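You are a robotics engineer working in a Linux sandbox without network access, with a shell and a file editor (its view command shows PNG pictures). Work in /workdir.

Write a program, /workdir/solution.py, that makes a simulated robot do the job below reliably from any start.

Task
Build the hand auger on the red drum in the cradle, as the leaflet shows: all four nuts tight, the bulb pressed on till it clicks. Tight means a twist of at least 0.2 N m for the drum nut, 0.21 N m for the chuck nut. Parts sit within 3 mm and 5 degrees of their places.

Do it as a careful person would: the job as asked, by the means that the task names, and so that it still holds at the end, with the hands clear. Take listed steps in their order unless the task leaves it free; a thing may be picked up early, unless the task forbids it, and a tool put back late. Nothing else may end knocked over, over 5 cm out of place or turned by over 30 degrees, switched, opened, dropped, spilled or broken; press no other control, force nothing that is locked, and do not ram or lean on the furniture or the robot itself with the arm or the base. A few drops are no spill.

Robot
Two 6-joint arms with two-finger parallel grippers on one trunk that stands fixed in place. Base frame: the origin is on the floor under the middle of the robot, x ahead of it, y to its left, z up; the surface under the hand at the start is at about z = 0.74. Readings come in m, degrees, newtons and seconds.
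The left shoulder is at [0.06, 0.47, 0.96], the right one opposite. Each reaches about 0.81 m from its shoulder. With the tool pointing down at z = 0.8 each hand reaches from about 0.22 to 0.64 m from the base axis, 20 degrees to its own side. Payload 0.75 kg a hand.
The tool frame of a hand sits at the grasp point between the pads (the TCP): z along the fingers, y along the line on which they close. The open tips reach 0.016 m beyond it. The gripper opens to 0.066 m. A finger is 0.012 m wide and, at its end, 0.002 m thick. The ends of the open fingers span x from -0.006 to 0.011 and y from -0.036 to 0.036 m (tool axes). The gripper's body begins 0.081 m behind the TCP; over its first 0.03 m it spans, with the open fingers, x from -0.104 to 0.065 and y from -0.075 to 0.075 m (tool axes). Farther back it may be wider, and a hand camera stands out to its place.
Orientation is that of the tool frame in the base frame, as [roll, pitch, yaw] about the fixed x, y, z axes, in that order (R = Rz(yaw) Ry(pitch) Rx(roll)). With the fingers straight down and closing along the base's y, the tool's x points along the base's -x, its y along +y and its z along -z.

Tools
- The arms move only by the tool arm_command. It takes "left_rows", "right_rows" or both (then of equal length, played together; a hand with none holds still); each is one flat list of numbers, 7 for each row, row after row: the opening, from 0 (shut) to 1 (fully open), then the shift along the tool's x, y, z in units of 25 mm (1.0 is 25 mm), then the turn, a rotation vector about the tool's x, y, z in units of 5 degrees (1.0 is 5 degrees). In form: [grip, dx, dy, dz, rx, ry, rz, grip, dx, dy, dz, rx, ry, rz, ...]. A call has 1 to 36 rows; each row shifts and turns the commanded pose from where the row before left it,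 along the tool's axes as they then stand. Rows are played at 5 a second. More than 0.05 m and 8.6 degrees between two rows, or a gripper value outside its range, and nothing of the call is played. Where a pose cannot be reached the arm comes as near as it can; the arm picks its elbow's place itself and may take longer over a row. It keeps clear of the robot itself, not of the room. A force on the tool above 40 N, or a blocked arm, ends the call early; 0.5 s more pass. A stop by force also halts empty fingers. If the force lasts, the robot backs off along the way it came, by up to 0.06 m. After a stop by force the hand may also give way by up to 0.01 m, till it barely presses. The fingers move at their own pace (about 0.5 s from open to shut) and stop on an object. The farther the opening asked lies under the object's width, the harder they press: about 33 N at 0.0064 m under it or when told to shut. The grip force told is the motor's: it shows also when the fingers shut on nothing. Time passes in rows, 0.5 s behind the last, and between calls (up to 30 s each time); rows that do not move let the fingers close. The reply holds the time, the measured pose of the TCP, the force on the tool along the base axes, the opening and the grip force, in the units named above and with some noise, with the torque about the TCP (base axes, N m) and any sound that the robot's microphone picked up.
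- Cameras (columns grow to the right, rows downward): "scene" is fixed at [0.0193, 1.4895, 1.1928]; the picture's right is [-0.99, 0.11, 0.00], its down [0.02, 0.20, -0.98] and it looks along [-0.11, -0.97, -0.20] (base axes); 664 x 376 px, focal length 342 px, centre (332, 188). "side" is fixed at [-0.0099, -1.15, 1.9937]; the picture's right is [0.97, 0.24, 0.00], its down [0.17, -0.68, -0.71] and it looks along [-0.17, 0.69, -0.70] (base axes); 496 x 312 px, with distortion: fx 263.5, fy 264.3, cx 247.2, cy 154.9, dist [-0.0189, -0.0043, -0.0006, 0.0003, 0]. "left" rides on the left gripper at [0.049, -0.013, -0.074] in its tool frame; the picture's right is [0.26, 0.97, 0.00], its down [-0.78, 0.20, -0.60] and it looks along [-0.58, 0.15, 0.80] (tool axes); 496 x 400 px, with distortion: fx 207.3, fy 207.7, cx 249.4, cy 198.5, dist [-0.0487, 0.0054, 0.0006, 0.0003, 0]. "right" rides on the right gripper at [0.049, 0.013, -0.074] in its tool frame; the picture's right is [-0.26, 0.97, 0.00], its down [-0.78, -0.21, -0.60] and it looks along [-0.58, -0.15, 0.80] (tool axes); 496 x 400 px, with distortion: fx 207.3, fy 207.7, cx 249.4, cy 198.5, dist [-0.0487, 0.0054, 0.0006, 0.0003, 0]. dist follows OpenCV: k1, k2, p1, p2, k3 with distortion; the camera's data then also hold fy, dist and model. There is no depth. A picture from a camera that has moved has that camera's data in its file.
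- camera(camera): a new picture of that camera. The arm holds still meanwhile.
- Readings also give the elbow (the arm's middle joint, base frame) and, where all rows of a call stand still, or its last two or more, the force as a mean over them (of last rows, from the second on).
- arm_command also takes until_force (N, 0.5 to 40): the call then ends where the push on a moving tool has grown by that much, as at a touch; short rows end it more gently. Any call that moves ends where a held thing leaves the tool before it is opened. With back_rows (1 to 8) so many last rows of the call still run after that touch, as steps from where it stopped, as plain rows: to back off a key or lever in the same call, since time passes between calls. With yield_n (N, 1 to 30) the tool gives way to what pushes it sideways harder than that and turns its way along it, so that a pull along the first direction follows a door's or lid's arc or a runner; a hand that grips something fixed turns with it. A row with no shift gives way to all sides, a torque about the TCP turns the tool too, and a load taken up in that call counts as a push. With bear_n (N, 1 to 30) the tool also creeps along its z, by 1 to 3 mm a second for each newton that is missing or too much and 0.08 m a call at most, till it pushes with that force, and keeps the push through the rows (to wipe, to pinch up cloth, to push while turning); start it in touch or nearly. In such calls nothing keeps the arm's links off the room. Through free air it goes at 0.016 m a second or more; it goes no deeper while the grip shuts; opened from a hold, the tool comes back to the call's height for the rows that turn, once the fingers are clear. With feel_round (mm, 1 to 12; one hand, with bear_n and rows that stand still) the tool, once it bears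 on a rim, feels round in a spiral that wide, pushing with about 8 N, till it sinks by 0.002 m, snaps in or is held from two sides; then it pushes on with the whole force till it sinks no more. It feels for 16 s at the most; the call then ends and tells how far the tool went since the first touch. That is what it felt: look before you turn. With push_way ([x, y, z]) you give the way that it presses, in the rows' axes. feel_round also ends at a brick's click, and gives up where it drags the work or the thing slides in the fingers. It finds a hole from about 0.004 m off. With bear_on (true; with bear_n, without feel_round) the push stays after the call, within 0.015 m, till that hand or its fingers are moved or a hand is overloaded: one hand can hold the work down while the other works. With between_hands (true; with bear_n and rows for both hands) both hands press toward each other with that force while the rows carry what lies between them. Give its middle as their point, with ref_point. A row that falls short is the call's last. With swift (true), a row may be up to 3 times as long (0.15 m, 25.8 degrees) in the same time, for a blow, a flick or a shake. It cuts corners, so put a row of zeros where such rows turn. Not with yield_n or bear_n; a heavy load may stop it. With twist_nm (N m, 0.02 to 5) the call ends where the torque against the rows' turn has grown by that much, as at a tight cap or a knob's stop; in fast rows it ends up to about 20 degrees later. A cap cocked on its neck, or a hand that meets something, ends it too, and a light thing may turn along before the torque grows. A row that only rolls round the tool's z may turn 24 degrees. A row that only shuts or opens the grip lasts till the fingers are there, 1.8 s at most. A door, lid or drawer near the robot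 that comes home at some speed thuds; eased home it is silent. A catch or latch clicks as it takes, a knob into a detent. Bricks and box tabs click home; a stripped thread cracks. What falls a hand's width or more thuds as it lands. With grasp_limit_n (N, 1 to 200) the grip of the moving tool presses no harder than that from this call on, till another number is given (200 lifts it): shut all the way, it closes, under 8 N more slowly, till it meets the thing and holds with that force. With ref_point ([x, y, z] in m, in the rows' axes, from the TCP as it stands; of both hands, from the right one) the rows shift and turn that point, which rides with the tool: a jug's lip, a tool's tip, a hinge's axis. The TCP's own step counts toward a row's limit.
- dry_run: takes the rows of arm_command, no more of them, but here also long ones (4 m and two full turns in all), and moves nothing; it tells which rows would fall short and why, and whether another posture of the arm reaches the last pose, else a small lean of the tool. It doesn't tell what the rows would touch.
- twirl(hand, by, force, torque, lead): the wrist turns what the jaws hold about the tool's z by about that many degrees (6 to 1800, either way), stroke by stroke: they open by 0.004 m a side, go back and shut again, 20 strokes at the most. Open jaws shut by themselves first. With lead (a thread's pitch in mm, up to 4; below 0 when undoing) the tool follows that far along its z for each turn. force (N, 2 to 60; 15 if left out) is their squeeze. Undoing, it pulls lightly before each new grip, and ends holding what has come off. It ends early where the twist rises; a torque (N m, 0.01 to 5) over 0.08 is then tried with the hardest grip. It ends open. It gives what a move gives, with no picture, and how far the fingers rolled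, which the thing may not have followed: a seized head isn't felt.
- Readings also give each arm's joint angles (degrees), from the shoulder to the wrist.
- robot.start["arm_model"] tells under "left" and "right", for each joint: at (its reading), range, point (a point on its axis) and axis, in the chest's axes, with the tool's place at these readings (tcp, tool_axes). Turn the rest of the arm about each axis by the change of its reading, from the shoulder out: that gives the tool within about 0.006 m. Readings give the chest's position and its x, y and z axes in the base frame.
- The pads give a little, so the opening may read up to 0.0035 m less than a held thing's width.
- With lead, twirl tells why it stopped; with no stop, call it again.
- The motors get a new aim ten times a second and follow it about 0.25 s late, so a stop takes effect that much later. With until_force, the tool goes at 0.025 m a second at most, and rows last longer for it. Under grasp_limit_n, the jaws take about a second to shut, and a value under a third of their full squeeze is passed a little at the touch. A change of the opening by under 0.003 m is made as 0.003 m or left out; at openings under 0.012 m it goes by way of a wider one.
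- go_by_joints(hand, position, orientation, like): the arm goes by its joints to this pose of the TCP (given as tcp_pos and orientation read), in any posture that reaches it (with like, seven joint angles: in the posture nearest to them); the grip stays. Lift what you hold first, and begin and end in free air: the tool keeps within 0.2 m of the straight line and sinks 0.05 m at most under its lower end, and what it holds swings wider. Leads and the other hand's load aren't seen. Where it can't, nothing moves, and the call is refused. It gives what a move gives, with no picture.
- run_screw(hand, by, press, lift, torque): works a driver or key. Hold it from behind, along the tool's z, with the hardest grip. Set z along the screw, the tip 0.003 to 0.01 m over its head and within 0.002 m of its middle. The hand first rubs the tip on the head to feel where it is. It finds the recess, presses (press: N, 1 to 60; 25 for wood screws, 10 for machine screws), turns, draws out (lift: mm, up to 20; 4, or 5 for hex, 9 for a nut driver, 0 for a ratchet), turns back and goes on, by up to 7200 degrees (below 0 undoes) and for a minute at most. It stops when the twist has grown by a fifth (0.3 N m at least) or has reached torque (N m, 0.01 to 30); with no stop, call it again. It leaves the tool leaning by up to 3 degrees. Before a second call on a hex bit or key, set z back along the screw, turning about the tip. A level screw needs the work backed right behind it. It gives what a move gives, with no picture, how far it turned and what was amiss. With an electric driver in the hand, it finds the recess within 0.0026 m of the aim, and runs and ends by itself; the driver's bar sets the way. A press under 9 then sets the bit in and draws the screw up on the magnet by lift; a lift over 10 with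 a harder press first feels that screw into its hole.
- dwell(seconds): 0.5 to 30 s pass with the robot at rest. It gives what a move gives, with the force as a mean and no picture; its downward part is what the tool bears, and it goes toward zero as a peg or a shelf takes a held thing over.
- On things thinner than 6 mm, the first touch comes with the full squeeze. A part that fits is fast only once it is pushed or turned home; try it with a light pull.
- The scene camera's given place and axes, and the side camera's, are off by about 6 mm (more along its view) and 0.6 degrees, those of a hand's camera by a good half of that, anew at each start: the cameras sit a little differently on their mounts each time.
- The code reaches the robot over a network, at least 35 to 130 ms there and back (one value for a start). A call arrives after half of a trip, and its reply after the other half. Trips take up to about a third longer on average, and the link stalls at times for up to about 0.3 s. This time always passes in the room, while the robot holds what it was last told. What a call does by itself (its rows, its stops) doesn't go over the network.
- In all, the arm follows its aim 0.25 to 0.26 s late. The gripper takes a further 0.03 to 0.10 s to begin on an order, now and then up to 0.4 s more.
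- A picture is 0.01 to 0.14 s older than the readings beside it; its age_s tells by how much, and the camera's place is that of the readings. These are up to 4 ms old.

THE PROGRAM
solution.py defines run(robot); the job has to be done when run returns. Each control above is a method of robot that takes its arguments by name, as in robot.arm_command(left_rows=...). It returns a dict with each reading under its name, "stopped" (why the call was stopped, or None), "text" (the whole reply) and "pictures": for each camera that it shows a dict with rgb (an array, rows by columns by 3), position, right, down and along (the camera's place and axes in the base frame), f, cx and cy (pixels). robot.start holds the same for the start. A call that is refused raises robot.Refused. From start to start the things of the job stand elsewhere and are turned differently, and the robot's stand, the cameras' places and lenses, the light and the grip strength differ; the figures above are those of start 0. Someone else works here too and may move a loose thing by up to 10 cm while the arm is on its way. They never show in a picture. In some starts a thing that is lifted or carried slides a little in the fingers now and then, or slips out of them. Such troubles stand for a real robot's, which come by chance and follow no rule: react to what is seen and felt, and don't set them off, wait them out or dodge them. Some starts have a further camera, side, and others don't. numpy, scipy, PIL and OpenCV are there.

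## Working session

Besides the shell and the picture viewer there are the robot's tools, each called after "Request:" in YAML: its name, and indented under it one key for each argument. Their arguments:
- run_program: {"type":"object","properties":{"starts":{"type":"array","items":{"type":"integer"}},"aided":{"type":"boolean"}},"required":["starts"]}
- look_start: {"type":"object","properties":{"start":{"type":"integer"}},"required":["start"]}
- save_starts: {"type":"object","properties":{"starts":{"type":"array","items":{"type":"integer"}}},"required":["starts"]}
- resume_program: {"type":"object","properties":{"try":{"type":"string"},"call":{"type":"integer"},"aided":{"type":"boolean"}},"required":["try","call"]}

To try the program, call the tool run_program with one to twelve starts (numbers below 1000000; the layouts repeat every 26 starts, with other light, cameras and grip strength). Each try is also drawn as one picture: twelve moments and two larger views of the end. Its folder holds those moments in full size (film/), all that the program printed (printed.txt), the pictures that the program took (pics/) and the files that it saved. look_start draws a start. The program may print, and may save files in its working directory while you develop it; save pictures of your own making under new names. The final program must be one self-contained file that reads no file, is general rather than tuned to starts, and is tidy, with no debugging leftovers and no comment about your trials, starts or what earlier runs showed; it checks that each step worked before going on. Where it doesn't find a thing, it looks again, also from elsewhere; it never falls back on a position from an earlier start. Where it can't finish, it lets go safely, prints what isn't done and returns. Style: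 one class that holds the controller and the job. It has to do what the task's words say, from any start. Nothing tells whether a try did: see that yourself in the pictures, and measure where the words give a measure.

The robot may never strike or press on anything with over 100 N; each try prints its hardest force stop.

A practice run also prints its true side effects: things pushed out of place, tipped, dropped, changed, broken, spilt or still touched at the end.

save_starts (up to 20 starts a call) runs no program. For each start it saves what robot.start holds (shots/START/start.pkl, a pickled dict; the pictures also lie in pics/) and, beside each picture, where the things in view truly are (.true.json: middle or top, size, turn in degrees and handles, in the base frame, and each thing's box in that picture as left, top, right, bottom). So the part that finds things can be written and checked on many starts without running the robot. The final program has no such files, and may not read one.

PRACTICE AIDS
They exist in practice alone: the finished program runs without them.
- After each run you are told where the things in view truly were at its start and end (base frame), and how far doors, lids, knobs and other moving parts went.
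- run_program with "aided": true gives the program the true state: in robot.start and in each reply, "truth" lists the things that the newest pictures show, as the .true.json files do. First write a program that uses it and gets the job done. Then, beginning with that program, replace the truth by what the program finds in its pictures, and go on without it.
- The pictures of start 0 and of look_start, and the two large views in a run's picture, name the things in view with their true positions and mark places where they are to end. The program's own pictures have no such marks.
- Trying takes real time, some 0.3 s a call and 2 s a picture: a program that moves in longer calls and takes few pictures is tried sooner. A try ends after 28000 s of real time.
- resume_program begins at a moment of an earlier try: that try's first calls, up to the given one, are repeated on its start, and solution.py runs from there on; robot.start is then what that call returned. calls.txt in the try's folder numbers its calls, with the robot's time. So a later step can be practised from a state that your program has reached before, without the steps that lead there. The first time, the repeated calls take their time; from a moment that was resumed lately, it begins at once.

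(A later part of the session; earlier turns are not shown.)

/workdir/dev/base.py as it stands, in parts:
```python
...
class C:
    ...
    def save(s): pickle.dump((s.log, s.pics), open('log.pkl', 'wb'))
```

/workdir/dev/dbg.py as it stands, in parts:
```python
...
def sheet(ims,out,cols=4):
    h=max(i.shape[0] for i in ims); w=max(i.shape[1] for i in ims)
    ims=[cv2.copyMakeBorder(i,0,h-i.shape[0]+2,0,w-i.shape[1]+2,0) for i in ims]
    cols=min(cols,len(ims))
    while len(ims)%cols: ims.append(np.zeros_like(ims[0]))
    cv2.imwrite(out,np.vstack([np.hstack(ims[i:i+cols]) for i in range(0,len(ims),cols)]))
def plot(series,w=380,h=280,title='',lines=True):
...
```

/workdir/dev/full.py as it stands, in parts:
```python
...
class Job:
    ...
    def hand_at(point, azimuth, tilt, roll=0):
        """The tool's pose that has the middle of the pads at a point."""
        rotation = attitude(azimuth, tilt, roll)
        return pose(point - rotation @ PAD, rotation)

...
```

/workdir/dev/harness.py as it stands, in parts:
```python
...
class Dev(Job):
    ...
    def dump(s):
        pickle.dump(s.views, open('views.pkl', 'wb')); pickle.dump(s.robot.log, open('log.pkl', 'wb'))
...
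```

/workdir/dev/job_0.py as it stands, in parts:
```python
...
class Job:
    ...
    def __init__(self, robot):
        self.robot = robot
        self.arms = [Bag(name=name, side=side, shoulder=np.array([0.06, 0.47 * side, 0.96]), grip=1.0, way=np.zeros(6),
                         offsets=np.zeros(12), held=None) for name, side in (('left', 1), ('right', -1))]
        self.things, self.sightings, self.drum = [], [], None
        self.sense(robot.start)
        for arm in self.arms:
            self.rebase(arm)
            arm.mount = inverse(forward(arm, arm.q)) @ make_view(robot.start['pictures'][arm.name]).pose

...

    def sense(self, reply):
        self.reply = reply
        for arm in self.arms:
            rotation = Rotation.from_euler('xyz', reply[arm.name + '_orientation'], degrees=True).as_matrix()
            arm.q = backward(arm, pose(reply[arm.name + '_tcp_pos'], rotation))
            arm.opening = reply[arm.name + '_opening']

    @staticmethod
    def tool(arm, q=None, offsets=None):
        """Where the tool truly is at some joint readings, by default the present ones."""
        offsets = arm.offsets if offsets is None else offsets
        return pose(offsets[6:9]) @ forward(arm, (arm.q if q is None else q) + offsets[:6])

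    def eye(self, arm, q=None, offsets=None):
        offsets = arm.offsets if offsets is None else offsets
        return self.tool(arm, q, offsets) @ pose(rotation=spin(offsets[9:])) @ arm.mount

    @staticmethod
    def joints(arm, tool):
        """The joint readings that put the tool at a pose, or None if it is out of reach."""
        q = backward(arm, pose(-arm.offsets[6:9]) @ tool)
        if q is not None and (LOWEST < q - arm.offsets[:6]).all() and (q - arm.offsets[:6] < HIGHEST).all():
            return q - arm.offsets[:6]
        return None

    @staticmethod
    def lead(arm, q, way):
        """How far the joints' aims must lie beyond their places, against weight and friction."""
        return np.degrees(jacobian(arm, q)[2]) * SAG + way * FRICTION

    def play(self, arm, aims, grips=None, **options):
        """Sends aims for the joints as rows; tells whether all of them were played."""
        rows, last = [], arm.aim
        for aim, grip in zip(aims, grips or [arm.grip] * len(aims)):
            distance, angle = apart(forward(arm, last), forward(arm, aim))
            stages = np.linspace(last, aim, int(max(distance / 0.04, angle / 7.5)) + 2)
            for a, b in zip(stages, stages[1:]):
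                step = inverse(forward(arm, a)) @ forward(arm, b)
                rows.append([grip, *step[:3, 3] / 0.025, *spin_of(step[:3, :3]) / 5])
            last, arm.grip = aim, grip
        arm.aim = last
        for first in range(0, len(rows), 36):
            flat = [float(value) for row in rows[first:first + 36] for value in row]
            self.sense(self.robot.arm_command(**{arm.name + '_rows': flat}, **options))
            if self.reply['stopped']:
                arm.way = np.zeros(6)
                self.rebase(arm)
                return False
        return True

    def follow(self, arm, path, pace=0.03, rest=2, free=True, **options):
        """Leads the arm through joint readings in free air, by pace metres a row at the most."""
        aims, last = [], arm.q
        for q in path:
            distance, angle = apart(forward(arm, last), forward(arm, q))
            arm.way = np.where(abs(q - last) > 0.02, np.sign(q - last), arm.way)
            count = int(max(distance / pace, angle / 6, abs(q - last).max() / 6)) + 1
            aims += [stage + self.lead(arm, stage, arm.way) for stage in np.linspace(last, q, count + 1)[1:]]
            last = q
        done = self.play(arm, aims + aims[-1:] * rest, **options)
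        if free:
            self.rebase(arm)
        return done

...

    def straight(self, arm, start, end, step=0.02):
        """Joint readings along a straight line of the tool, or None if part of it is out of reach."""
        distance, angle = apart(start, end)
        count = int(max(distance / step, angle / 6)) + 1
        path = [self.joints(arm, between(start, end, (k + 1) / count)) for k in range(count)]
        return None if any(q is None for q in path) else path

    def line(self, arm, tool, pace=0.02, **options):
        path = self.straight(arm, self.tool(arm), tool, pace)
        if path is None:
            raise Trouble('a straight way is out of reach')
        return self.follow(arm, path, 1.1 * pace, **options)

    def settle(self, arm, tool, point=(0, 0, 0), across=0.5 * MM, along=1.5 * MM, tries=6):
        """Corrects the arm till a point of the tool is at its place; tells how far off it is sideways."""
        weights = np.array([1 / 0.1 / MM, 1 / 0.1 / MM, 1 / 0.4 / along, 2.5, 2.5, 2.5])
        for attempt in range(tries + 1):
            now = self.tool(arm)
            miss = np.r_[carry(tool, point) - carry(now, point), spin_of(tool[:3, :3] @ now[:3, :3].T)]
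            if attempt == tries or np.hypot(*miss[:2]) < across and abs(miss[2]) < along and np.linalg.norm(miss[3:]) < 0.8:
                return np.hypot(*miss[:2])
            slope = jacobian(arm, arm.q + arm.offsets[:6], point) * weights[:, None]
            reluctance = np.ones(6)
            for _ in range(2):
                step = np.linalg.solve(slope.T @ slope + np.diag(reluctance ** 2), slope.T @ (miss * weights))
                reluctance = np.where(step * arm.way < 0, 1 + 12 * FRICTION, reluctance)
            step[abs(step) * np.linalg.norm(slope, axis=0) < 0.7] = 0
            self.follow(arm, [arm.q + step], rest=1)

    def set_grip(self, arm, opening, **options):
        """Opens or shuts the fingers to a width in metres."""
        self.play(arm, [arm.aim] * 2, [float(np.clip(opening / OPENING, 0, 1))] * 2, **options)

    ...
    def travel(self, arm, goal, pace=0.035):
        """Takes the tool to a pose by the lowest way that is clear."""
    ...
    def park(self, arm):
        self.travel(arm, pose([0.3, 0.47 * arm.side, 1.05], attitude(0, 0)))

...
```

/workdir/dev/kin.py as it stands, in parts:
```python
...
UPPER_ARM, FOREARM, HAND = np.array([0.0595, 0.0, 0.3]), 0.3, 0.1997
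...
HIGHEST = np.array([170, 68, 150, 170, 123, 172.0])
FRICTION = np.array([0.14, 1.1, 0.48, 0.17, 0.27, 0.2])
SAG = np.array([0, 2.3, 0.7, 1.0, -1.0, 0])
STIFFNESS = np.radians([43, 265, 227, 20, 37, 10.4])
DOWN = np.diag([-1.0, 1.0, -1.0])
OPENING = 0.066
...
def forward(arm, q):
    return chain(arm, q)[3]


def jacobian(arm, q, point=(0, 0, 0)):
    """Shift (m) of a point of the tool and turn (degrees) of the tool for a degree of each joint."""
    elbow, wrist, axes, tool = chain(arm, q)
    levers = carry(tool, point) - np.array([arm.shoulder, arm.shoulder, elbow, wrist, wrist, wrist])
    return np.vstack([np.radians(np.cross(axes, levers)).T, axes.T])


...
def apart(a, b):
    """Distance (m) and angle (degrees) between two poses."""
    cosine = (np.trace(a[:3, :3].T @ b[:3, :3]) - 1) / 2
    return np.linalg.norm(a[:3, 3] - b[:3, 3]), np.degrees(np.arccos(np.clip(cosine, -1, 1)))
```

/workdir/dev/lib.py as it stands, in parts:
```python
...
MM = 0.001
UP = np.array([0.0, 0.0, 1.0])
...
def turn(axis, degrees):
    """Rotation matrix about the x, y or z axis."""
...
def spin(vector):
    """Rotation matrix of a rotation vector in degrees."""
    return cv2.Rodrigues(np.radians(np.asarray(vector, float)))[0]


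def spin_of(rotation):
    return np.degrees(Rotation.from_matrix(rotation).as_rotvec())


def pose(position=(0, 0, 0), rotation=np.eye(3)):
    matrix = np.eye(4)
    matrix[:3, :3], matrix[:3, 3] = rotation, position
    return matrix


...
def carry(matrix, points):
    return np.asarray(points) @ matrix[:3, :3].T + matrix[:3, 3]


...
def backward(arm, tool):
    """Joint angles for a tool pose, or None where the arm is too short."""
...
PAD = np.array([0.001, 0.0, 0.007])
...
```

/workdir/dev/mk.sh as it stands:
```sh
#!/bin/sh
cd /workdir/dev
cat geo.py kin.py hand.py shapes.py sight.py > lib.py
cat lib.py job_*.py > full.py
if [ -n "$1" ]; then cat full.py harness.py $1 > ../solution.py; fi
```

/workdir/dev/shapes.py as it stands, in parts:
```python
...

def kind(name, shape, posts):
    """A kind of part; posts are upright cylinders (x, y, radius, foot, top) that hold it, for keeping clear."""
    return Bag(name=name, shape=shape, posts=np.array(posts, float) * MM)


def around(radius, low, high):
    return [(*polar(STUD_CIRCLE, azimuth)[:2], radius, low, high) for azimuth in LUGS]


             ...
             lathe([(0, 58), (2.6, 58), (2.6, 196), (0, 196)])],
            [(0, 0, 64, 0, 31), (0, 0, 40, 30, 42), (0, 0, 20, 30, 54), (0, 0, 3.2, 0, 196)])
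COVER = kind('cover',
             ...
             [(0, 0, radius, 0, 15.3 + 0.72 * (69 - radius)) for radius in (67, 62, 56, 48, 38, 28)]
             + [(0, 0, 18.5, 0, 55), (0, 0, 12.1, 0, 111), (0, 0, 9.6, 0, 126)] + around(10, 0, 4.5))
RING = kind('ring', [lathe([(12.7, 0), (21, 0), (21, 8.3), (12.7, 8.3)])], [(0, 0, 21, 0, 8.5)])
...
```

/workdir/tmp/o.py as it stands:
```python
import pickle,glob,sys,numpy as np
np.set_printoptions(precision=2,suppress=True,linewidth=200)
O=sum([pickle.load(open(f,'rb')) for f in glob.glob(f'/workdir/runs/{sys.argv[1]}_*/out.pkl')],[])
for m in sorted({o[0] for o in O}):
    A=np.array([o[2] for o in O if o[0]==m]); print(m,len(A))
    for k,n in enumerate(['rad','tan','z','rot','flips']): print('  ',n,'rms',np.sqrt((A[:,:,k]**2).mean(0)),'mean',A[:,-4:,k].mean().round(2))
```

```bash
cd /workdir; python3 - <<'EOF'
import re
s=open('dev/kin.py').read()
s=s.replace('''FRICTION = np.array([0.14, 1.1, 0.48, 0.17, 0.27, 0.2])
SAG = np.array([0, 2.3, 0.7, 1.0, -1.0, 0])
STIFFNESS = np.radians([43, 265, 227, 20, 37, 10.4])
''','''STIFFNESS = np.array([2.0, 1.9, 3.3, 0.6, 0.9, 0.25])
FRICTION = np.array([0.28, 2.1, 1.6, 0.1, 0.24, 0.05])
IDLE_TORQUE = np.array([0, -0.6, -0.1, 0, 0, 0])
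SAG = np.array([0, 2.3, 0.7, 1.0, -1.0, 0])
SCATTER = np.array([0.06, 0.09, 0.14, 0.08, 0.1, 0.1])
SUBSETS = [np.flatnonzero(chosen) for chosen in np.ndindex(*[2] * 6)]
''')
open('dev/kin.py','w').write(s)
s=open('dev/shapes.py').read()
s=s.replace('''def kind(name, shape, posts):''','''def kind(name, shape, posts, weight=0.0):''').replace("posts=np.array(posts, float) * MM)","posts=np.array(posts, float) * MM, weight=weight)")
s=s.replace("(0, 0, 3.2, 0, 196)])","(0, 0, 3.2, 0, 196)], 5.2)").replace("+ around(10, 0, 4.5))","+ around(10, 0, 4.5), 1.0)")
open('dev/shapes.py','w').write(s)
s=open('dev/job_0.py').read()
a=s.index("    @staticmethod\n    def lead("); b=s.index("    def play(")
s=s[:a]+'''    @staticmethod
    def lead(arm, q, way, push=0.0):
        """How far the joints' aims must lie beyond their places, against weight and friction and to push down."""
        levers = np.degrees(jacobian(arm, q)[2])
        load = levers * ((arm.held.kind.weight if arm.held else 0) - push)
        return levers * SAG + (load + way * np.maximum(FRICTION + 0.2 * load * np.sign(levers), 0)) / STIFFNESS

    def reckon(self, arm):
        """Finds the joints' aims from the motors' torques, after a call that has moved them by itself."""
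        force, torque = (np.array(self.reply[arm.name + name]) for name in ('_force', '_ft_torque'))
        slope = jacobian(arm, arm.q, (0, 0, -HAND))
        torques = -np.r_[np.degrees(slope[:3, :3]).T @ force, slope[3:, 3:].T @ torque]
        arm.aim = arm.q + np.degrees(jacobian(arm, arm.q)[2]) * SAG + (torques - IDLE_TORQUE) / STIFFNESS
        arm.way = np.zeros(6)

'''+s[b:]
s=s.replace('''                arm.way = np.zeros(6)
                self.rebase(arm)
                return False''','''                self.reckon(arm)
                return False''')
s=s.replace("            self.rebase(arm)\n            arm.mount","            self.reckon(arm)\n            arm.mount")
a=s.index("    def follow("); b=s.index("    def straight(")
s=s[:a]+'''    def follow(self, arm, path, pace=0.03, rest=1, free=True, **options):
        """Leads the arm through joint readings, by pace metres a row at the most."""
        aims, last = [], arm.q
        for q in path:
            distance, angle = apart(forward(arm, last), forward(arm, q))
            arm.way = np.sign(q - last) * (abs(q - last) > 0.05)
            count = int(max(distance / pace, angle / 6, abs(q - last).max() / 6)) + 1
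            aims += [stage + self.lead(arm, stage, arm.way) for stage in np.linspace(last, q, count + 1)[1:]]
            last = q
        done = self.play(arm, aims + aims[-1:] * rest, **options)
        if free:
            self.rebase(arm, 0.8)
        return done

    def rebase(self, arm, gain):
        """Takes it that nothing but weight and friction holds the joints that were to move from their aims."""
        arm.aim = arm.aim + gain * abs(arm.way) * (arm.q + self.lead(arm, arm.q, arm.way) - arm.aim)

'''+s[b:]
a=s.index("    def settle("); b=s.index("    def set_grip(")
s=s[:a]+'''    def miss(self, arm, tool, point):
        """The shift of a point of the tool, and the turn, that lead to a pose."""
        now = self.tool(arm)
        return np.r_[carry(tool, point) - carry(now, point), spin_of(tool[:3, :3] @ now[:3, :3].T)]

    def trim(self, arm, tool, point, upright=0.3, turning=(0.35, 0.35, 0.35), push=0.0):
        """One fine move toward a pose, by the fewest joints that will do; the others rest in their friction."""
        weights = np.r_[1 / MM, 1 / MM, upright / MM, turning]
        slope, miss = jacobian(arm, arm.q + arm.offsets[:6], point) * weights[:, None], self.miss(arm, tool, point) * weights
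        scatter, best = SCATTER * np.linalg.norm(slope, axis=0), None
        for chosen in SUBSETS:
            step, part = np.zeros(6), slope[:, chosen]
            step[chosen] = np.linalg.solve(part.T @ part + 0.003 * np.eye(len(chosen)), part.T @ miss)
            cost = ((miss - slope @ step) ** 2).sum() + (scatter[chosen] ** 2).sum()
            if best is None or cost < best[0]:
                best = cost, step
        q, arm.way = arm.q + best[1], np.sign(best[1])
        self.play(arm, [q + self.lead(arm, q, arm.way, push)] * 2)

    def settle(self, arm, tool, point=PAD, across=0.5 * MM, along=1.5 * MM, tries=5, **options):
        """Corrects the arm in free air till a point of the tool is at its place; tells how far off it is sideways."""
        for attempt in range(tries):
            self.trim(arm, tool, point, 0.7 * across / along, **options)
            self.rebase(arm, 0.5)
            miss = self.miss(arm, tool, point)
            if np.hypot(*miss[:2]) < across and abs(miss[2]) < along:
                break
        return np.hypot(*miss[:2])

'''+s[b:]
open('dev/job_0.py','w').write(s)
EOF
cat > dev/e4.py <<'EOF'
def begin(robot): return Dev(robot)
def main(j):
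    L,R=j.arms; rng=np.random.default_rng(int(j.robot.start['left_tcp_pos'][0]*1e4)); j.park(R); out=[]
    for k in range(10):
        while True:
            G=j.hand_at(np.array([rng.uniform(.45,.6),rng.uniform(0,.2),rng.uniform(.82,1.0)]),rng.uniform(-70,-10),rng.uniform(25,45)); G[:2,3]=[.3,.12]+(G[:2,3]-[.3,.12])*1; q=j.joints(L,pose(UP*.2)@G)
            G[2,3]=max(G[2,3],1.0) if G[2,3]>.9 else G[2,3]+.08; q=j.joints(L,G)
            if q is not None and 32<q[2]<85 and j.joints(L,pose(UP*.05)@G) is not None: break
        j.travel(L,pose(UP*.04+rng.normal(0,.003,3))@G); M=[]; j.line(L,pose(UP*.012)@G,.01)
        for h in (12,10,10,10,7,4,2,0,-2,-2):
            T=pose(UP*h*MM)@G
            if h<12: j.trim(L,T,PAD); j.rebase(L,.5)
            now=j.tool(L); m=turn('z',-q[0])@(carry(now,PAD)-carry(T,PAD))*1000; M.append(np.r_[m,apart(now,T)[1],abs(L.way).sum()]); print(h,M[-1],L.way)
        out.append(('T',q,np.array(M)))
    pickle.dump(out,open('out.pkl','wb'))
EOF
dev/mk.sh e4.py; python3 - <<'EOF'
import pickle,numpy as np
for i in range(3):
    s=pickle.load(open(f'/workdir/shots/{i}/start.pkl','rb')); print(s['left_tcp_pos'])
EOF
```

```text
[0.3099, 0.1717, 1.0729]
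[0.3142, 0.1629, 1.0771]
[0.3112, 0.1697, 1.052]
```

Request:
run_program:
  starts: [0,1,2]
  aided: true

```text
start 0: the program ran to its end; ended at 129 s after 111 calls; force stops 0; side effects: none; picture: runs/020_start0/film.png
truly, at the start (base frame, m): cable coil middle [0.625, 0.358, 0.838], turned -96.0 degrees; drum cover middle [0.421, 0.311, 0.804], turned -60.0 degrees; thrust ring middle [0.614, 0.204, 0.744], turned 58.0 degrees; pistol grip middle [0.591, -0.093, 0.763], turned 2.0 degrees; cable collet middle [0.393, 0.027, 0.747], turned 149.0 degrees; drum nut middle [0.321, -0.046, 0.747], turned -125.0 degrees; drum nut middle [0.661, -0.163, 0.747], turned 102.0 degrees; drum nut middle [0.53, -0.211, 0.747], turned -40.0 degrees; chuck nut middle [0.319, -0.193, 0.758], turned 10.0 degrees; auger bulb middle [0.412, -0.236, 0.763], turned 11.0 degrees; auger parts board middle [0.4, -0.115, 0.749], turned -90.0 degrees; auger drum middle [0.538, 0.1, 0.787], turned -90.0 degrees; thick washer middle [0.407, -0.319, 0.758], turned -90.0 degrees; thick washer middle [0.407, -0.373, 0.758], turned -90.0 degrees; sleeve board middle [0.435, -0.4, 0.751], turned -90.0 degrees; thumb nut middle [0.407, -0.427, 0.756], turned -90.0 degrees
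truly, at the end (base frame, m): cable coil middle [0.625, 0.358, 0.838], turned -96.0 degrees; drum cover middle [0.421, 0.311, 0.804], turned -60.0 degrees; thrust ring middle [0.614, 0.204, 0.744], turned 58.0 degrees; pistol grip middle [0.591, -0.093, 0.763], turned 2.0 degrees; cable collet middle [0.393, 0.027, 0.747], turned 149.0 degrees; drum nut middle [0.321, -0.046, 0.747], turned -125.0 degrees; drum nut middle [0.53, -0.211, 0.747], turned -40.0 degrees; chuck nut middle [0.319, -0.193, 0.758], turned 10.0 degrees; auger bulb middle [0.412, -0.236, 0.763], turned 11.0 degrees; auger drum middle [0.538, 0.1, 0.787], turned -90.0 degrees; thumb nut middle [0.407, -0.481, 0.756], turned -90.0 degrees; thumb nut middle [0.407, -0.427, 0.756], turned -90.0 degrees; thick washer middle [0.407, -0.373, 0.758], turned -90.0 degrees; long sleeve middle [0.467, -0.481, 0.766], turned -90.0 degrees; long sleeve middle [0.467, -0.427, 0.766], turned -90.0 degrees; leaflet middle [0.83, 0.092, 0.873], turned -89.0 degrees
-1.39 -1.96 -2.03  0.3   4.  ] [ 0.  1.  0. -1. -1.  1.]
-2 [-2.27  0.14 -4.83  0.42  4.  ] [ 0. -1.  0.  1. -1. -1.]
12 [-0.95 -0.09 -0.62  0.46  6.  ] [-1.  1.  1. -1. -1.  1.]
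10 [ 0.05  1.01 -0.82  0.26  3.  ] [ 0.  1.  0.  0. -1. -1.]
10 [ 0.05  0.41 -0.72  0.3   2.  ] [ 0.  0.  0. -1.  0.  1.]
10 [ 0.17 -0.73 -1.5   0.39  2.  ] [ 0.  0.  0. -1.  0.  1.]
7 [1.01 0.28 0.31 0.22 3.  ] [ 0.  1.  0.  1.  0. -1.]
4 [-0.09  0.22 -0.53  0.48  2.  ] [0. 1. 0. 0. 1. 0.]
2 [-0.23  0.25  1.17  0.57  3.  ] [ 0.  1.  0. -1.  0.  1.]
0 [0.72 0.25 1.87 0.46 3.  ] [ 0.  1.  0. -1.  0.  1.]
-2 [-0.17 -0.37 -2.08  1.33  3.  ] [0. 1. 0. 0. 1. 1.]
-2 [ 0.72  0.53 -1.66  1.08  4.  ] [ 0. -1.  0.  1. -1. -1.]
12 [2.65 0.27 0.75 0.14 6.  ] [ 1. -1.  1. -1. -1.  1.]
10 [ 0.56 -0.12  0.23  0.7   2.  ] [0. 1. 0. 0. 1. 0.]
10 [-1.41  0.14 -0.79  1.31  1.  ] [0. 0. 0. 0. 1. 0.]
10 [-1.13 -0.03 -0.49  1.23  2.  ] [ 0.  0.  0. -1. -1.  0.]
7 [ 1.33 -0.28  1.23  0.74  2.  ] [ 0.  1.  0.  0. -1.  0.]
4 [ 0.2  -0.26  1.41  1.26  4.  ] [ 0.  1.  0.  1.  1. -1.]
2 [-0.81 -0.16  1.61  1.48  2.  ] [0. 1. 0. 1. 0. 0.]
0 [ 0.27 -0.04  0.21  1.42  2.  ] [ 0.  1.  0.  0. -1.  0.]
-2 [-0.55  0.33 -1.7   1.48  1.  ] [0. 1. 0. 0. 0. 0.]
-2 [-0.04  0.19 -1.69  1.3   3.  ] [ 0. -1.  0. -1. -1.  0.]
12 [  2.04   1.83 -12.34   0.97   5.  ] [-0. -1.  1.  1. -1. -1.]
10 [-1.01 -0.18 -0.03  0.72  4.  ] [ 0. -1.  0. -1.  1.  1.]
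10 [ 0.15 -0.51 -1.12  0.73  3.  ] [ 0.  0.  0.  1. -1. -1.]
10 [-0.97  0.69 -1.42  0.46  3.  ] [ 0. -1.  0.  1.  0. -1.]
7 [-2.02 -0.02 -5.25  0.97  3.  ] [ 0.  1.  0. -1. -1.  0.]
4 [-2.18  0.2  -3.93  0.6   4.  ] [ 0. -1.  0.  1. -1. -1.]
2 [-3.71  0.62 -8.25  0.96  1.  ] [ 0.  0.  0.  0. -1.  0.]
0 [-3.32  0.68 -8.13  0.65  3.  ] [ 0. -1.  0.  0. -1. -1.]
-2 [-2.49  0.15 -4.91  0.51  2.  ] [ 0. -1.  0.  0. -1.  0.]
-2 [-1.84 -0.1  -7.6   0.75  1.  ] [ 0.  0. -1.  0.  0.  0.]
12 [2.02 1.   0.2  0.17 6.  ] [ 1.  1.  1. -1. -1.  1.]
10 [-1.36  0.18 -0.38  1.27  2.  ] [ 0.  0.  0.  0.  1. -1.]
10 [0.25 0.9  0.86 0.73 3.  ] [ 0.  0.  0. -1. -1.  1.]
10 [-1.14 -0.79  0.64  1.33  3.  ] [ 0.  0.  0. -1.  1.  1.]
7 [ 0.51 -0.38  2.16  1.07  4.  ] [ 0.  1.  0.  1. -1. -1.]
4 [0.17 0.99 4.34 1.01 4.  ] [ 0.  1.  0.  1.  1. -1.]
2 [-0.53  0.64 -1.73  0.72  4.  ] [ 0.  0.  1. -1. -1.  1.]
0 [ 0.69 -0.56  1.51  0.69  3.  ] [ 0.  0.  0. -1. -1.  1.]
-2 [-0.44  0.81 -0.75  1.03  4.  ] [ 0.  1.  0.  1.  1. -1.]
-2 [ 0.59  0.71 -0.03  0.77  3.  ] [ 0.  0.  0. -1. -1.  1.]
[111 129s 128] end

start 1: the program ran to its end; ended at 128 s after 111 calls; force stops 0; side effects: none; picture: runs/020_start1/film.png
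truly, at the start (base frame, m): cable coil middle [0.616, 0.353, 0.838], turned 90.0 degrees; drum cover middle [0.421, 0.361, 0.804], turned -60.0 degrees; thrust ring middle [0.462, -0.199, 0.744], turned 82.0 degrees; pistol grip middle [0.592, -0.063, 0.763], turned 100.0 degrees; cable collet middle [0.543, -0.157, 0.747], turned -8.0 degrees; drum nut middle [0.648, 0.072, 0.747], turned -8.0 degrees; drum nut middle [0.391, -0.172, 0.747], turned 112.0 degrees; drum nut middle [0.336, -0.197, 0.747], turned 145.0 degrees; chuck nut middle [0.406, 0.197, 0.758], turned -29.0 degrees; auger bulb middle [0.396, 0.095, 0.763], turned -136.0 degrees; auger parts board middle [0.4, -0.065, 0.749], turned -90.0 degrees; auger drum middle [0.538, 0.15, 0.787], turned -90.0 degrees; thick washer middle [0.407, -0.269, 0.758], turned -90.0 degrees; short sleeve middle [0.467, -0.269, 0.762], turned -90.0 degrees; thick washer middle [0.407, -0.323, 0.758], turned -90.0 degrees; short sleeve middle [0.467, -0.323, 0.762], turned -90.0 degrees
truly, at the end (base frame, m): cable coil middle [0.616, 0.353, 0.838], turned 90.0 degrees; drum cover middle [0.421, 0.361, 0.804], turned -60.0 degrees; thrust ring middle [0.462, -0.199, 0.744], turned 82.0 degrees; pistol grip middle [0.592, -0.063, 0.763], turned 100.0 degrees; drum nut middle [0.648, 0.072, 0.747], turned -8.0 degrees; drum nut middle [0.391, -0.172, 0.747], turned 112.0 degrees; drum nut middle [0.336, -0.197, 0.747], turned 145.0 degrees; chuck nut middle [0.406, 0.197, 0.758], turned -29.0 degrees; auger bulb middle [0.396, 0.095, 0.763], turned -136.0 degrees; auger drum middle [0.538, 0.15, 0.787], turned -90.0 degrees; auger parts board middle [0.4, -0.065, 0.749], turned -90.0 degrees; thumb nut middle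 [0.407, -0.431, 0.756], turned -90.0 degrees; thumb nut middle [0.407, -0.377, 0.756], turned -90.0 degrees; long sleeve middle [0.467, -0.431, 0.766], turned -90.0 degrees; long sleeve middle [0.467, -0.377, 0.766], turned -90.0 degrees; thick washer middle [0.407, -0.323, 0.758], turned -90.0 degrees
]
0 [-2.25 -1.25 -2.65  1.73  4.  ] [ 0.  1.  0. -1.  1.  1.]
-2 [-0.55  0.68 -0.34  1.26  3.  ] [ 0.  0.  0.  1. -1. -1.]
-2 [1.27 0.13 0.28 0.76 3.  ] [ 0.  0.  0. -1. -1.  1.]
12 [ 0.46 -1.41 -1.6   0.1   5.  ] [-1.  1.  1. -0. -1.  1.]
10 [-1.42 -0.03 -0.53  0.72  3.  ] [ 0.  0.  0.  1.  1. -1.]
10 [1.82 0.05 1.12 0.71 1.  ] [ 0.  0.  0.  0. -1.  0.]
10 [-0.76  0.   -0.32  0.58  1.  ] [0. 0. 0. 0. 1. 0.]
7 [0.29 0.22 1.99 0.51 2.  ] [ 0.  1.  0.  0. -1.  0.]
4 [-0.48  0.27  2.07  0.77  2.  ] [0. 1. 0. 0. 1. 0.]
2 [-0.36  0.11  1.57  0.81  3.  ] [ 0.  1.  0. -1.  0.  1.]
0 [-0.87 -0.22 -5.38  1.84  2.  ] [0. 1. 0. 0. 0. 1.]
-2 [ 0.18 -0.01 -2.37  1.53  3.  ] [ 0. -1.  0.  0. -1. -1.]
-2 [ 0.33 -0.01 -1.67  1.45  1.  ] [ 0. -1.  0.  0.  0.  0.]
12 [0.38 0.18 1.91 0.22 6.  ] [ 1.  1.  1. -1. -1.  1.]
10 [-0.91 -0.09 -2.55  0.89  3.  ] [0. 1. 0. 0. 1. 1.]
10 [1.35 1.06 1.81 0.35 3.  ] [ 0. -1.  0.  0. -1. -1.]
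10 [-1.   -0.44  0.47  0.61  3.  ] [ 0.  0.  0. -1.  1.  1.]
7 [1.05 0.45 3.61 0.12 4.  ] [ 0.  1.  0.  1. -1. -1.]
4 [-0.6  -0.22 -0.36  1.05  3.  ] [ 0.  1.  0. -1.  1.  0.]
2 [-0.27 -0.2  -2.28  1.35  2.  ] [ 0.  1.  0.  0. -1.  0.]
0 [0.54 0.43 0.23 1.22 2.  ] [ 0.  0.  0.  0. -1.  1.]
-2 [-0.04  0.82 -3.33  0.52  5.  ] [ 0. -1.  1. -1. -1.  1.]
-2 [-0.73 -1.29 -0.21  0.56  3.  ] [ 0. -1.  0. -1.  0.  1.]
12 [-1.31 -0.05 -0.13  0.32  6.  ] [-1.  1.  1.  1. -1. -1.]
10 [0.78 0.1  1.9  0.49 2.  ] [ 0.  1.  0.  0. -1.  0.]
10 [-0.15  0.08 -0.53  0.32  2.  ] [0. 1. 0. 0. 1. 0.]
10 [-0.34 -0.19 -0.63  0.35  0.  ] [0. 0. 0. 0. 0. 0.]
7 [-0.54  0.05 -0.44  0.51  1.  ] [0. 1. 0. 0. 0. 0.]
4 [-0.33 -0.13 -1.46  0.91  2.  ] [ 0.  1.  0.  0. -1.  0.]
2 [-0.17  0.    0.74  0.93  0.  ] [0. 0. 0. 0. 0. 0.]
0 [-0.18  0.14 -0.68  1.21  1.  ] [0. 1. 0. 0. 0. 0.]
-2 [0.1  0.1  0.22 1.21 1.  ] [0. 1. 0. 0. 0. 0.]
-2 [0.2  0.31 0.32 1.24 0.  ] [0. 0. 0. 0. 0. 0.]
12 [-0.68  0.72  0.44  0.15  6.  ] [ 1.  1.  1. -1. -1.  1.]
10 [-0.13  0.66 -0.96  0.09  4.  ] [ 0.  1.  0. -1. -1.  1.]
10 [ 0.55 -0.79 -0.74  0.48  2.  ] [ 0.  0.  0. -1.  0.  1.]
10 [-0.93 -0.15 -0.47  0.44  4.  ] [ 0. -1.  0.  1.  1. -1.]
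7 [0.44 0.47 2.45 0.25 3.  ] [ 0.  1.  0.  0. -1.  1.]
4 [ 0.57 -0.06  0.03  0.45  3.  ] [ 0.  1.  0. -1.  0.  1.]
2 [-0.2   1.1  -2.31  0.94  4.  ] [ 0.  1.  0.  1.  1. -1.]
0 [-0.09 -0.45  0.21  0.82  2.  ] [ 0.  0.  0. -1.  0.  1.]
-2 [-0.24 -0.28  0.4   0.95  2.  ] [0. 1. 0. 1. 0. 0.]
-2 [-0.49 -0.49  0.89  1.18  2.  ] [ 0.  0.  0.  1.  0. -1.]
[111 128s 130] end

start 2: the program ran to its end; ended at 130 s after 111 calls; force stops 0; side effects: none; picture: runs/020_start2/film.png
truly, at the start (base frame, m): cable coil middle [0.64, 0.359, 0.838], turned 94.0 degrees; drum cover middle [0.421, 0.311, 0.804], turned -60.0 degrees; thrust ring middle [0.393, 0.12, 0.744], turned 162.0 degrees; pistol grip middle [0.537, -0.121, 0.763], turned -138.0 degrees; cable collet middle [0.356, 0.019, 0.747], turned 40.0 degrees; drum nut middle [0.405, 0.004, 0.747], turned 44.0 degrees; drum nut middle [0.402, 0.059, 0.747], turned -34.0 degrees; drum nut middle [0.457, -0.246, 0.747], turned 138.0 degrees; chuck nut middle [0.545, -0.257, 0.758], turned 112.0 degrees; auger bulb middle [0.362, -0.251, 0.763], turned -30.0 degrees; auger parts board middle [0.4, -0.115, 0.749], turned -90.0 degrees; auger drum middle [0.537, 0.1, 0.787], turned -90.0 degrees; thick washer middle [0.407, -0.319, 0.758], turned -90.0 degrees; short sleeve middle [0.467, -0.319, 0.762], turned -90.0 degrees; thick washer middle [0.407, -0.373, 0.758], turned -90.0 degrees; short sleeve middle [0.467, -0.373, 0.762], turned -90.0 degrees
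truly, at the end (base frame, m): cable coil middle [0.64, 0.359, 0.838], turned 94.0 degrees; drum cover middle [0.421, 0.311, 0.804], turned -60.0 degrees; thrust ring middle [0.393, 0.12, 0.744], turned 162.0 degrees; pistol grip middle [0.537, -0.121, 0.763], turned -138.0 degrees; cable collet middle [0.356, 0.019, 0.747], turned 40.0 degrees; drum nut middle [0.405, 0.004, 0.747], turned 44.0 degrees; drum nut middle [0.402, 0.059, 0.747], turned -34.0 degrees; drum nut middle [0.457, -0.246, 0.747], turned 138.0 degrees; chuck nut middle [0.545, -0.257, 0.758], turned 112.0 degrees; auger bulb middle [0.362, -0.251, 0.763], turned -30.0 degrees; auger drum middle [0.537, 0.1, 0.787], turned -90.0 degrees; thumb nut middle [0.407, -0.481, 0.756], turned -90.0 degrees; thumb nut middle [0.407, -0.427, 0.756], turned -90.0 degrees; thick washer middle [0.407, -0.373, 0.758], turned -90.0 degrees; long sleeve middle [0.467, -0.481, 0.766], turned -90.0 degrees; long sleeve middle [0.467, -0.427, 0.766], turned -90.0 degrees
5  1.64  1.55  2.  ] [0. 0. 0. 1. 1. 0.]
-2 [ 1.43 -0.3   1.01  0.27  5.  ] [ 0. -1.  1.  1. -1. -1.]
-2 [ 0.2  -0.14  0.59  0.37  1.  ] [0. 0. 0. 0. 1. 0.]
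12 [2.   2.15 0.42 0.5  5.  ] [-0.  1.  1.  1. -1. -1.]
10 [-0.36 -1.93 -0.14  0.88  3.  ] [ 0.  0.  0. -1.  1.  1.]
10 [-0.42  0.11  0.57  0.51  2.  ] [ 0.  0.  0.  1.  0. -1.]
10 [-0.42  0.11  0.77  0.51  1.  ] [ 0.  0.  0.  0. -1.  0.]
7 [ 0.31 -0.62  2.27  0.56  2.  ] [ 0.  1.  0.  0.  0. -1.]
4 [ 0.06 -0.21  0.04  1.04  4.  ] [ 0.  1.  0.  1.  1. -1.]
2 [ 0.42 -0.38  1.34  1.11  2.  ] [0. 1. 0. 0. 0. 1.]
0 [-0.26  0.11 -0.39  1.62  4.  ] [ 0.  1.  0.  1.  1. -1.]
-2 [-0.3   0.26 -1.3   1.85  1.  ] [0. 1. 0. 0. 0. 0.]
-2 [1.28 0.7  0.63 1.31 2.  ] [ 0. -1.  0.  0. -1.  0.]
12 [ 0.51 -0.08 -0.39  0.32  5.  ] [ 0.  1.  1. -1. -1.  1.]
10 [0.3  0.04 1.   0.41 3.  ] [0. 1. 0. 0. 1. 1.]
10 [-0.37 -0.12 -3.12  0.88  1.  ] [0. 1. 0. 0. 0. 0.]
10 [ 0.17  0.19 -0.51  0.67  1.  ] [ 0. -1.  0.  0.  0.  0.]
7 [-0.5   0.49 -0.31  0.69  1.  ] [0. 1. 0. 0. 0. 0.]
4 [0.03 0.22 1.19 0.67 3.  ] [ 0.  1.  0. -1. -1.  0.]
2 [0.5  0.28 1.3  0.45 2.  ] [0. 1. 0. 0. 0. 1.]
0 [0.96 0.7  1.41 0.32 3.  ] [ 0.  1.  0. -1.  0.  1.]
-2 [ 0.5   0.41 -0.71  0.77  4.  ] [ 0.  1.  0. -1.  1.  1.]
-2 [-1.02 -0.09 -1.72  1.1   3.  ] [ 0.  0.  0. -1.  1. -1.]
12 [ 0.1  -0.99 -1.1   0.27  6.  ] [-1.  1.  1. -1. -1.  1.]
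10 [-0.06  0.35  0.28  0.43  2.  ] [ 0.  0.  0.  1.  0. -1.]
10 [-0.09  0.05  0.38  0.3   1.  ] [ 0.  0.  0. -1.  0.  0.]
10 [-0.11 -0.09  0.58  0.3   0.  ] [0. 0. 0. 0. 0. 0.]
7 [-0.02  0.13  2.08  0.41  2.  ] [0. 1. 0. 0. 0. 1.]
4 [0.23 0.6  3.07 0.5  2.  ] [0. 1. 0. 0. 0. 1.]
2 [ 0.16 -0.73 -1.35  1.07  4.  ] [ 0.  1.  0. -1.  1.  1.]
0 [-0.09  0.39  0.34  1.16  2.  ] [ 0.  0.  0.  1.  0. -1.]
-2 [ 0.47 -0.05 -1.67  1.47  3.  ] [ 0.  1.  0. -1.  0.  1.]
-2 [ 0.19  0.14 -1.28  1.6   2.  ] [ 0. -1.  0.  0.  0.  1.]
12 [ 0.97  1.73 -0.19  0.38  5.  ] [-0. -1.  1.  1. -1. -1.]
10 [-0.37 -0.21 -0.53  0.64  4.  ] [ 0.  1.  0. -1.  1.  1.]
10 [ 1.16 -0.34  0.09  0.37  3.  ] [ 0.  0.  0.  1. -1. -1.]
10 [ 0.95 -0.44 -0.01  0.61  1.  ] [0. 0. 0. 0. 1. 0.]
7 [-0.96  0.06  0.46  1.07  4.  ] [ 0.  1.  0.  1.  1. -1.]
4 [-0.48 -0.54 -1.16  1.56  3.  ] [ 0.  1.  0.  0. -1.  1.]
2 [-0.31  0.46  0.14  1.53  4.  ] [ 0.  1.  0.  1. -1. -1.]
0 [ 0.19 -0.88 -0.17  1.87  2.  ] [ 0.  1.  0. -1.  0.  0.]
-2 [0.19 0.38 0.79 0.48 5.  ] [ 0. -1.  1.  1. -1. -1.]
-2 [ 0.17 -0.22  0.18  0.8   2.  ] [ 0.  0.  0. -1.  0.  1.]
[111 130s 136] end
```

```bash
cd /workdir; python3 tmp/o.py 020; head -30 runs/020_start0/printed.txt; tail -qn1 runs/020_*/printed.txt
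```

```text
T 30
   rad rms [1.18 0.74 0.77 0.66 0.7  0.66 1.02 0.98 0.76 0.79] mean -0.13
   tan rms [0.99 0.89 0.57 0.42 0.43 0.56 0.59 0.56 0.52 0.4 ] mean 0.04
   z rms [2.83 1.51 1.5  1.13 1.92 1.57 1.94 2.22 1.72 2.03] mean -0.51
   rot rms [0.39 0.69 0.57 0.61 0.66 0.91 1.01 1.17 1.18 1.16] mean 1.04
   flips rms [5.41 3.06 2.7  2.41 2.86 3.02 3.01 2.99 3.03 2.4 ] mean 2.6
12 [-0.31 -1.29 -1.31  0.19  6.  ] [-1. -1.  1.  1. -1. -1.]
10 [-1.    1.11 -0.02  0.26  3.  ] [ 0.  1.  0.  1.  0. -1.]
10 [-0.28  0.79  1.3   0.38  3.  ] [ 0.  0.  0. -1. -1.  1.]
10 [ 0.17  0.38 -1.03  0.36  3.  ] [ 0.  1.  0. -1.  0. -1.]
7 [ 0.56  0.61 -0.86  0.86  3.  ] [ 0.  1.  0. -1.  0.  1.]
4 [0.32 1.73 2.02 1.06 4.  ] [ 0.  1.  0. -1.  1.  1.]
2 [-0.78  0.87 -0.03  1.98  4.  ] [ 0.  1.  0. -1.  1.  1.]
0 [1.56 1.35 0.48 1.1  5.  ] [ 0. -1.  1.  1. -1. -1.]
-2 [-0.04  0.63  0.93  1.21  3.  ] [ 0.  0.  0. -1.  1.  1.]
-2 [-0.29 -0.18  0.62  1.57  1.  ] [ 0.  0.  0. -1.  0.  0.]
12 [1.84 1.49 4.82 0.63 6.  ] [-1.  1.  1. -1. -1.  1.]
10 [-1.61 -1.13 -3.04  1.61  4.  ] [ 0.  1.  0. -1.  1.  1.]
10 [1.33 0.95 0.48 0.41 3.  ] [ 0. -1.  0.  1. -1.  0.]
10 [ 1.16 -0.31  0.9   0.46  2.  ] [ 0.  0.  0. -1.  1.  0.]
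7 [-0.53 -0.92  1.38  1.15  4.  ] [0. 1. 0. 1. 1. 1.]
4 [0.35 0.93 1.66 1.06 3.  ] [ 0.  1.  0.  1.  0. -1.]
2 [ 0.74 -0.58  1.76  1.38  4.  ] [ 0.  1.  0. -1.  1.  1.]
0 [-0.93  0.32 -0.71  0.26  5.  ] [ 0. -1.  1. -1. -1.  1.]
-2 [0.26 0.7  0.1  0.03 4.  ] [ 0.  1.  0. -1. -1.  1.]
-2 [-0.01 -0.61  0.51  0.42  1.  ] [ 0.  0.  0. -1.  0.  0.]
12 [ 1.47 -0.25 -1.39  0.33  2.  ] [-0.  0.  1. -0. -1. -0.]
10 [-0.64  0.03 -0.32  0.39  2.  ] [ 0.  0.  0.  0.  1. -1.]
10 [-0.27  0.22 -0.11  0.28  2.  ] [ 0.  0.  0.  0. -1. -1.]
10 [-0.06 -0.15 -0.01  0.51  0.  ] [0. 0. 0. 0. 0. 0.]
7 [ 0.24  0.05 -0.42  0.67  1.  ] [0. 1. 0. 0. 0. 0.]
4 [-1.04  0.12  0.16  1.16  2.  ] [0. 1. 0. 0. 1. 0.]
2 [0.75 0.14 1.47 0.82 2.  ] [ 0.  1.  0.  0. -1.  0.]
0 [ 0.04 -0.   -1.26  1.51  2.  ] [0. 1. 0. 0. 1. 0.]
-2 [-0.76  0.1   0.33  1.82  0.  ] [0. 0. 0. 0. 0. 0.]
-2 [-0.62  0.07  0.63  1.72  2.  ] [ 0.  0.  0.  0. -1.  1.]
[111 129s 128] end
[111 128s 130] end
[111 130s 136] end
```

```bash
cd /workdir; cat > tmp/q3.py <<'EOF'
import sys,glob; sys.path.insert(0,'/workdir/dev')
from lib import *; from dbg import *
np.set_printoptions(precision=2,suppress=True,linewidth=200)
h='left'; arm=Bag(shoulder=np.array([.06,.47,.96])); ALL=[]
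for run in sys.argv[1:]:
    L=pickle.load(open(f'/workdir/runs/{run}/log.pkl','rb')); q0=None; seq=[]; seqs=[]
    for l in L:
        r=l['r']
        if h+'_rows' not in l['kw']: continue
        T=pose(r[h+'_tcp_pos'],Rotation.from_euler('xyz',r[h+'_orientation'],degrees=True).as_matrix()); q=backward(arm,T)
        tau=-np.r_[np.degrees(jacobian(arm,q,(0,0,-HAND))[:3,:3]).T@r[h+'_force'], jacobian(arm,q)[3:,3:].T@r[h+'_ft_torque']]
        rows=np.array(l['kw'][h+'_rows']).reshape(-1,7)
        if q0 is None or abs(q-q0).max()>2.2 or len(rows)>3:
            if len(seq)>5: seqs.append(np.array(seq))
            seq=[]; C=forward(arm,q+tau/STIFFNESS+np.degrees(jacobian(arm,q)[2])*SAG)
        else:
            for w in rows: C=C@pose(w[1:4]*.025,spin(w[4:]*5))
            seq.append([backward(arm,C),q0,q,tau])
        q0=q
    for s in seqs:
        c=(s[:,0]-s[:,2]-(s[:,3]-IDLE_TORQUE)/STIFFNESS).mean(0)
        ALL.append(np.stack([s[:,0]-c-s[:,1],s[:,2]-s[:,1],s[:,0]-c-s[:,2],s[:,3]],1))
A=np.vstack(ALL); ims=[]
for i in range(6): ims.append(plot([(A[:,0,i],A[:,1,i])],title=f'{i} dq(lead)',lines=False,w=480,h=300))
for i in range(6): ims.append(plot([(A[:,2,i],A[:,3,i])],title=f'{i} tau(lag)',lines=False,w=480,h=300))
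sheet(ims,'/workdir/tmp/v.png',3); np.save('/workdir/tmp/A.npy',A)
EOF
python3 tmp/q3.py 020_start0 020_start1 020_start2 017_start0 017_start1 017_start2
```

```text
(no output)
```

View /workdir/tmp/v.png

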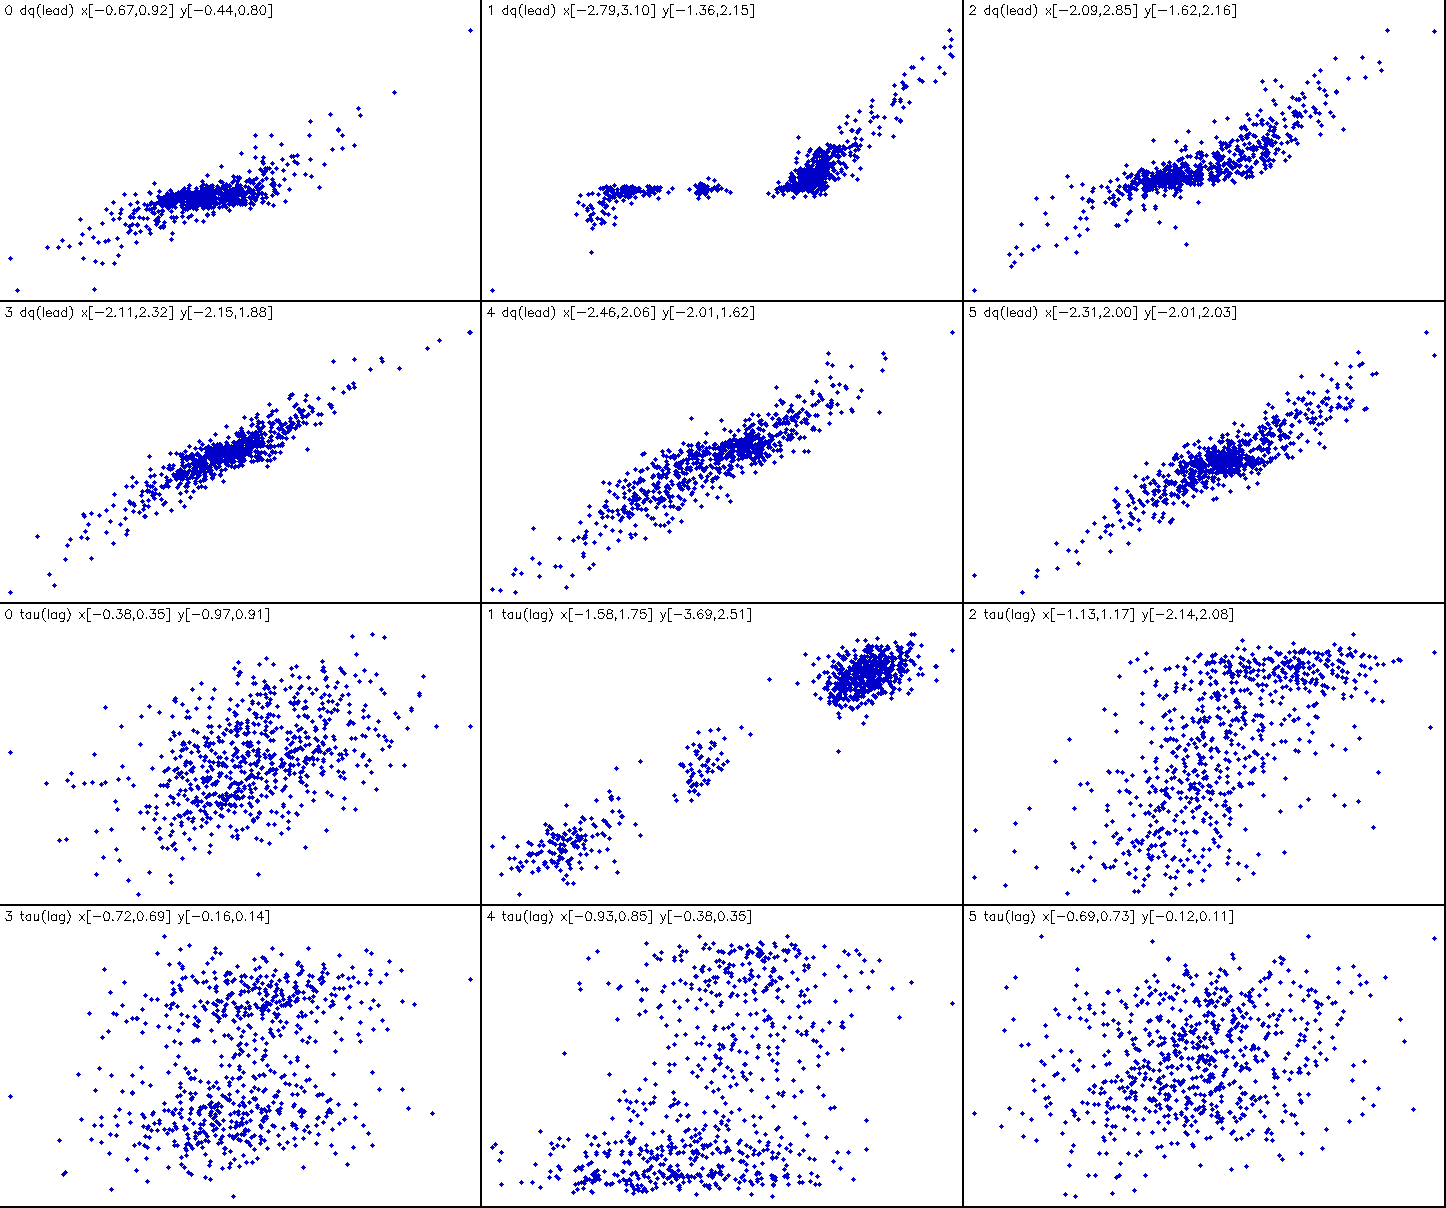

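```bash
cd /workdir; python3 - <<'EOF'
import numpy as np
np.set_printoptions(precision=2,suppress=True,linewidth=200)
A=np.load('tmp/A.npy')
for i,th in enumerate([.25,1.4,.8,.5,.6,.5]):
    x,dq,lag=A[:,0,i],A[:,1,i],A[:,2,i]
    p,m=x>th,x<-th
    print(i,'lag+',lag[p].mean().round(2),lag[p].std().round(2),p.sum(),'lag-',lag[m].mean().round(2),lag[m].std().round(2),m.sum())
    b=np.linspace(-th*1.6,th*1.6,17); k=np.digitize(x,b); print('   ',np.array([[x[k==n].mean(),dq[k==n].mean()] for n in range(1,17) if (k==n).sum()>4]).T)
EOF
```

```text
0 lag+ 0.16 0.08 34 lag- -0.18 0.1 38
    [[-0.37 -0.33 -0.27 -0.23 -0.17 -0.12 -0.07 -0.02  0.02  0.08  0.12  0.17  0.22  0.27  0.32  0.37]
 [-0.27 -0.14 -0.12 -0.09 -0.06 -0.03 -0.   -0.    0.    0.01  0.02  0.05  0.08  0.11  0.18  0.19]]
1 lag+ 1.21 0.17 233 lag- -1.26 0.2 23
    [[-1.52 -1.26 -1.   -0.73 -0.1   0.1   1.02  1.27  1.5   1.81  2.11]
 [-0.29 -0.13 -0.04 -0.02 -0.    0.01  0.04  0.15  0.3   0.56  0.92]]
2 lag+ 0.5 0.27 177 lag- -0.53 0.28 32
    [[-1.04 -0.88 -0.57 -0.4  -0.23 -0.08  0.08  0.24  0.38  0.55  0.73  0.88  1.05  1.18]
 [-0.55 -0.41 -0.29 -0.12 -0.06 -0.02  0.03  0.06  0.13  0.23  0.3   0.41  0.53  0.68]]
3 lag+ 0.15 0.18 77 lag- -0.15 0.22 95
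    [[-0.75 -0.64 -0.55 -0.45 -0.35 -0.25 -0.14 -0.04  0.05  0.14  0.25  0.35  0.45  0.55  0.65  0.74]
 [-0.52 -0.59 -0.34 -0.31 -0.22 -0.17 -0.06 -0.02  0.01  0.09  0.18  0.18  0.28  0.4   0.55  0.59]]
4 lag+ 0.21 0.25 56 lag- -0.31 0.26 234
    [[-0.9  -0.78 -0.65 -0.54 -0.42 -0.3  -0.18 -0.06  0.06  0.17  0.3   0.41  0.52  0.66  0.77  0.89]
 [-0.62 -0.5  -0.46 -0.3  -0.23 -0.2  -0.11 -0.04  0.07  0.05  0.19  0.29  0.37  0.4   0.67  0.76]]
5 lag+ 0.1 0.26 116 lag- -0.12 0.23 94
    [[-0.73 -0.64 -0.55 -0.45 -0.35 -0.25 -0.16 -0.05  0.05  0.15  0.24  0.35  0.45  0.55  0.64  0.74]
 [-0.53 -0.51 -0.45 -0.29 -0.22 -0.1  -0.07 -0.02  0.03  0.09  0.12  0.17  0.38  0.46  0.52  0.75]]
```

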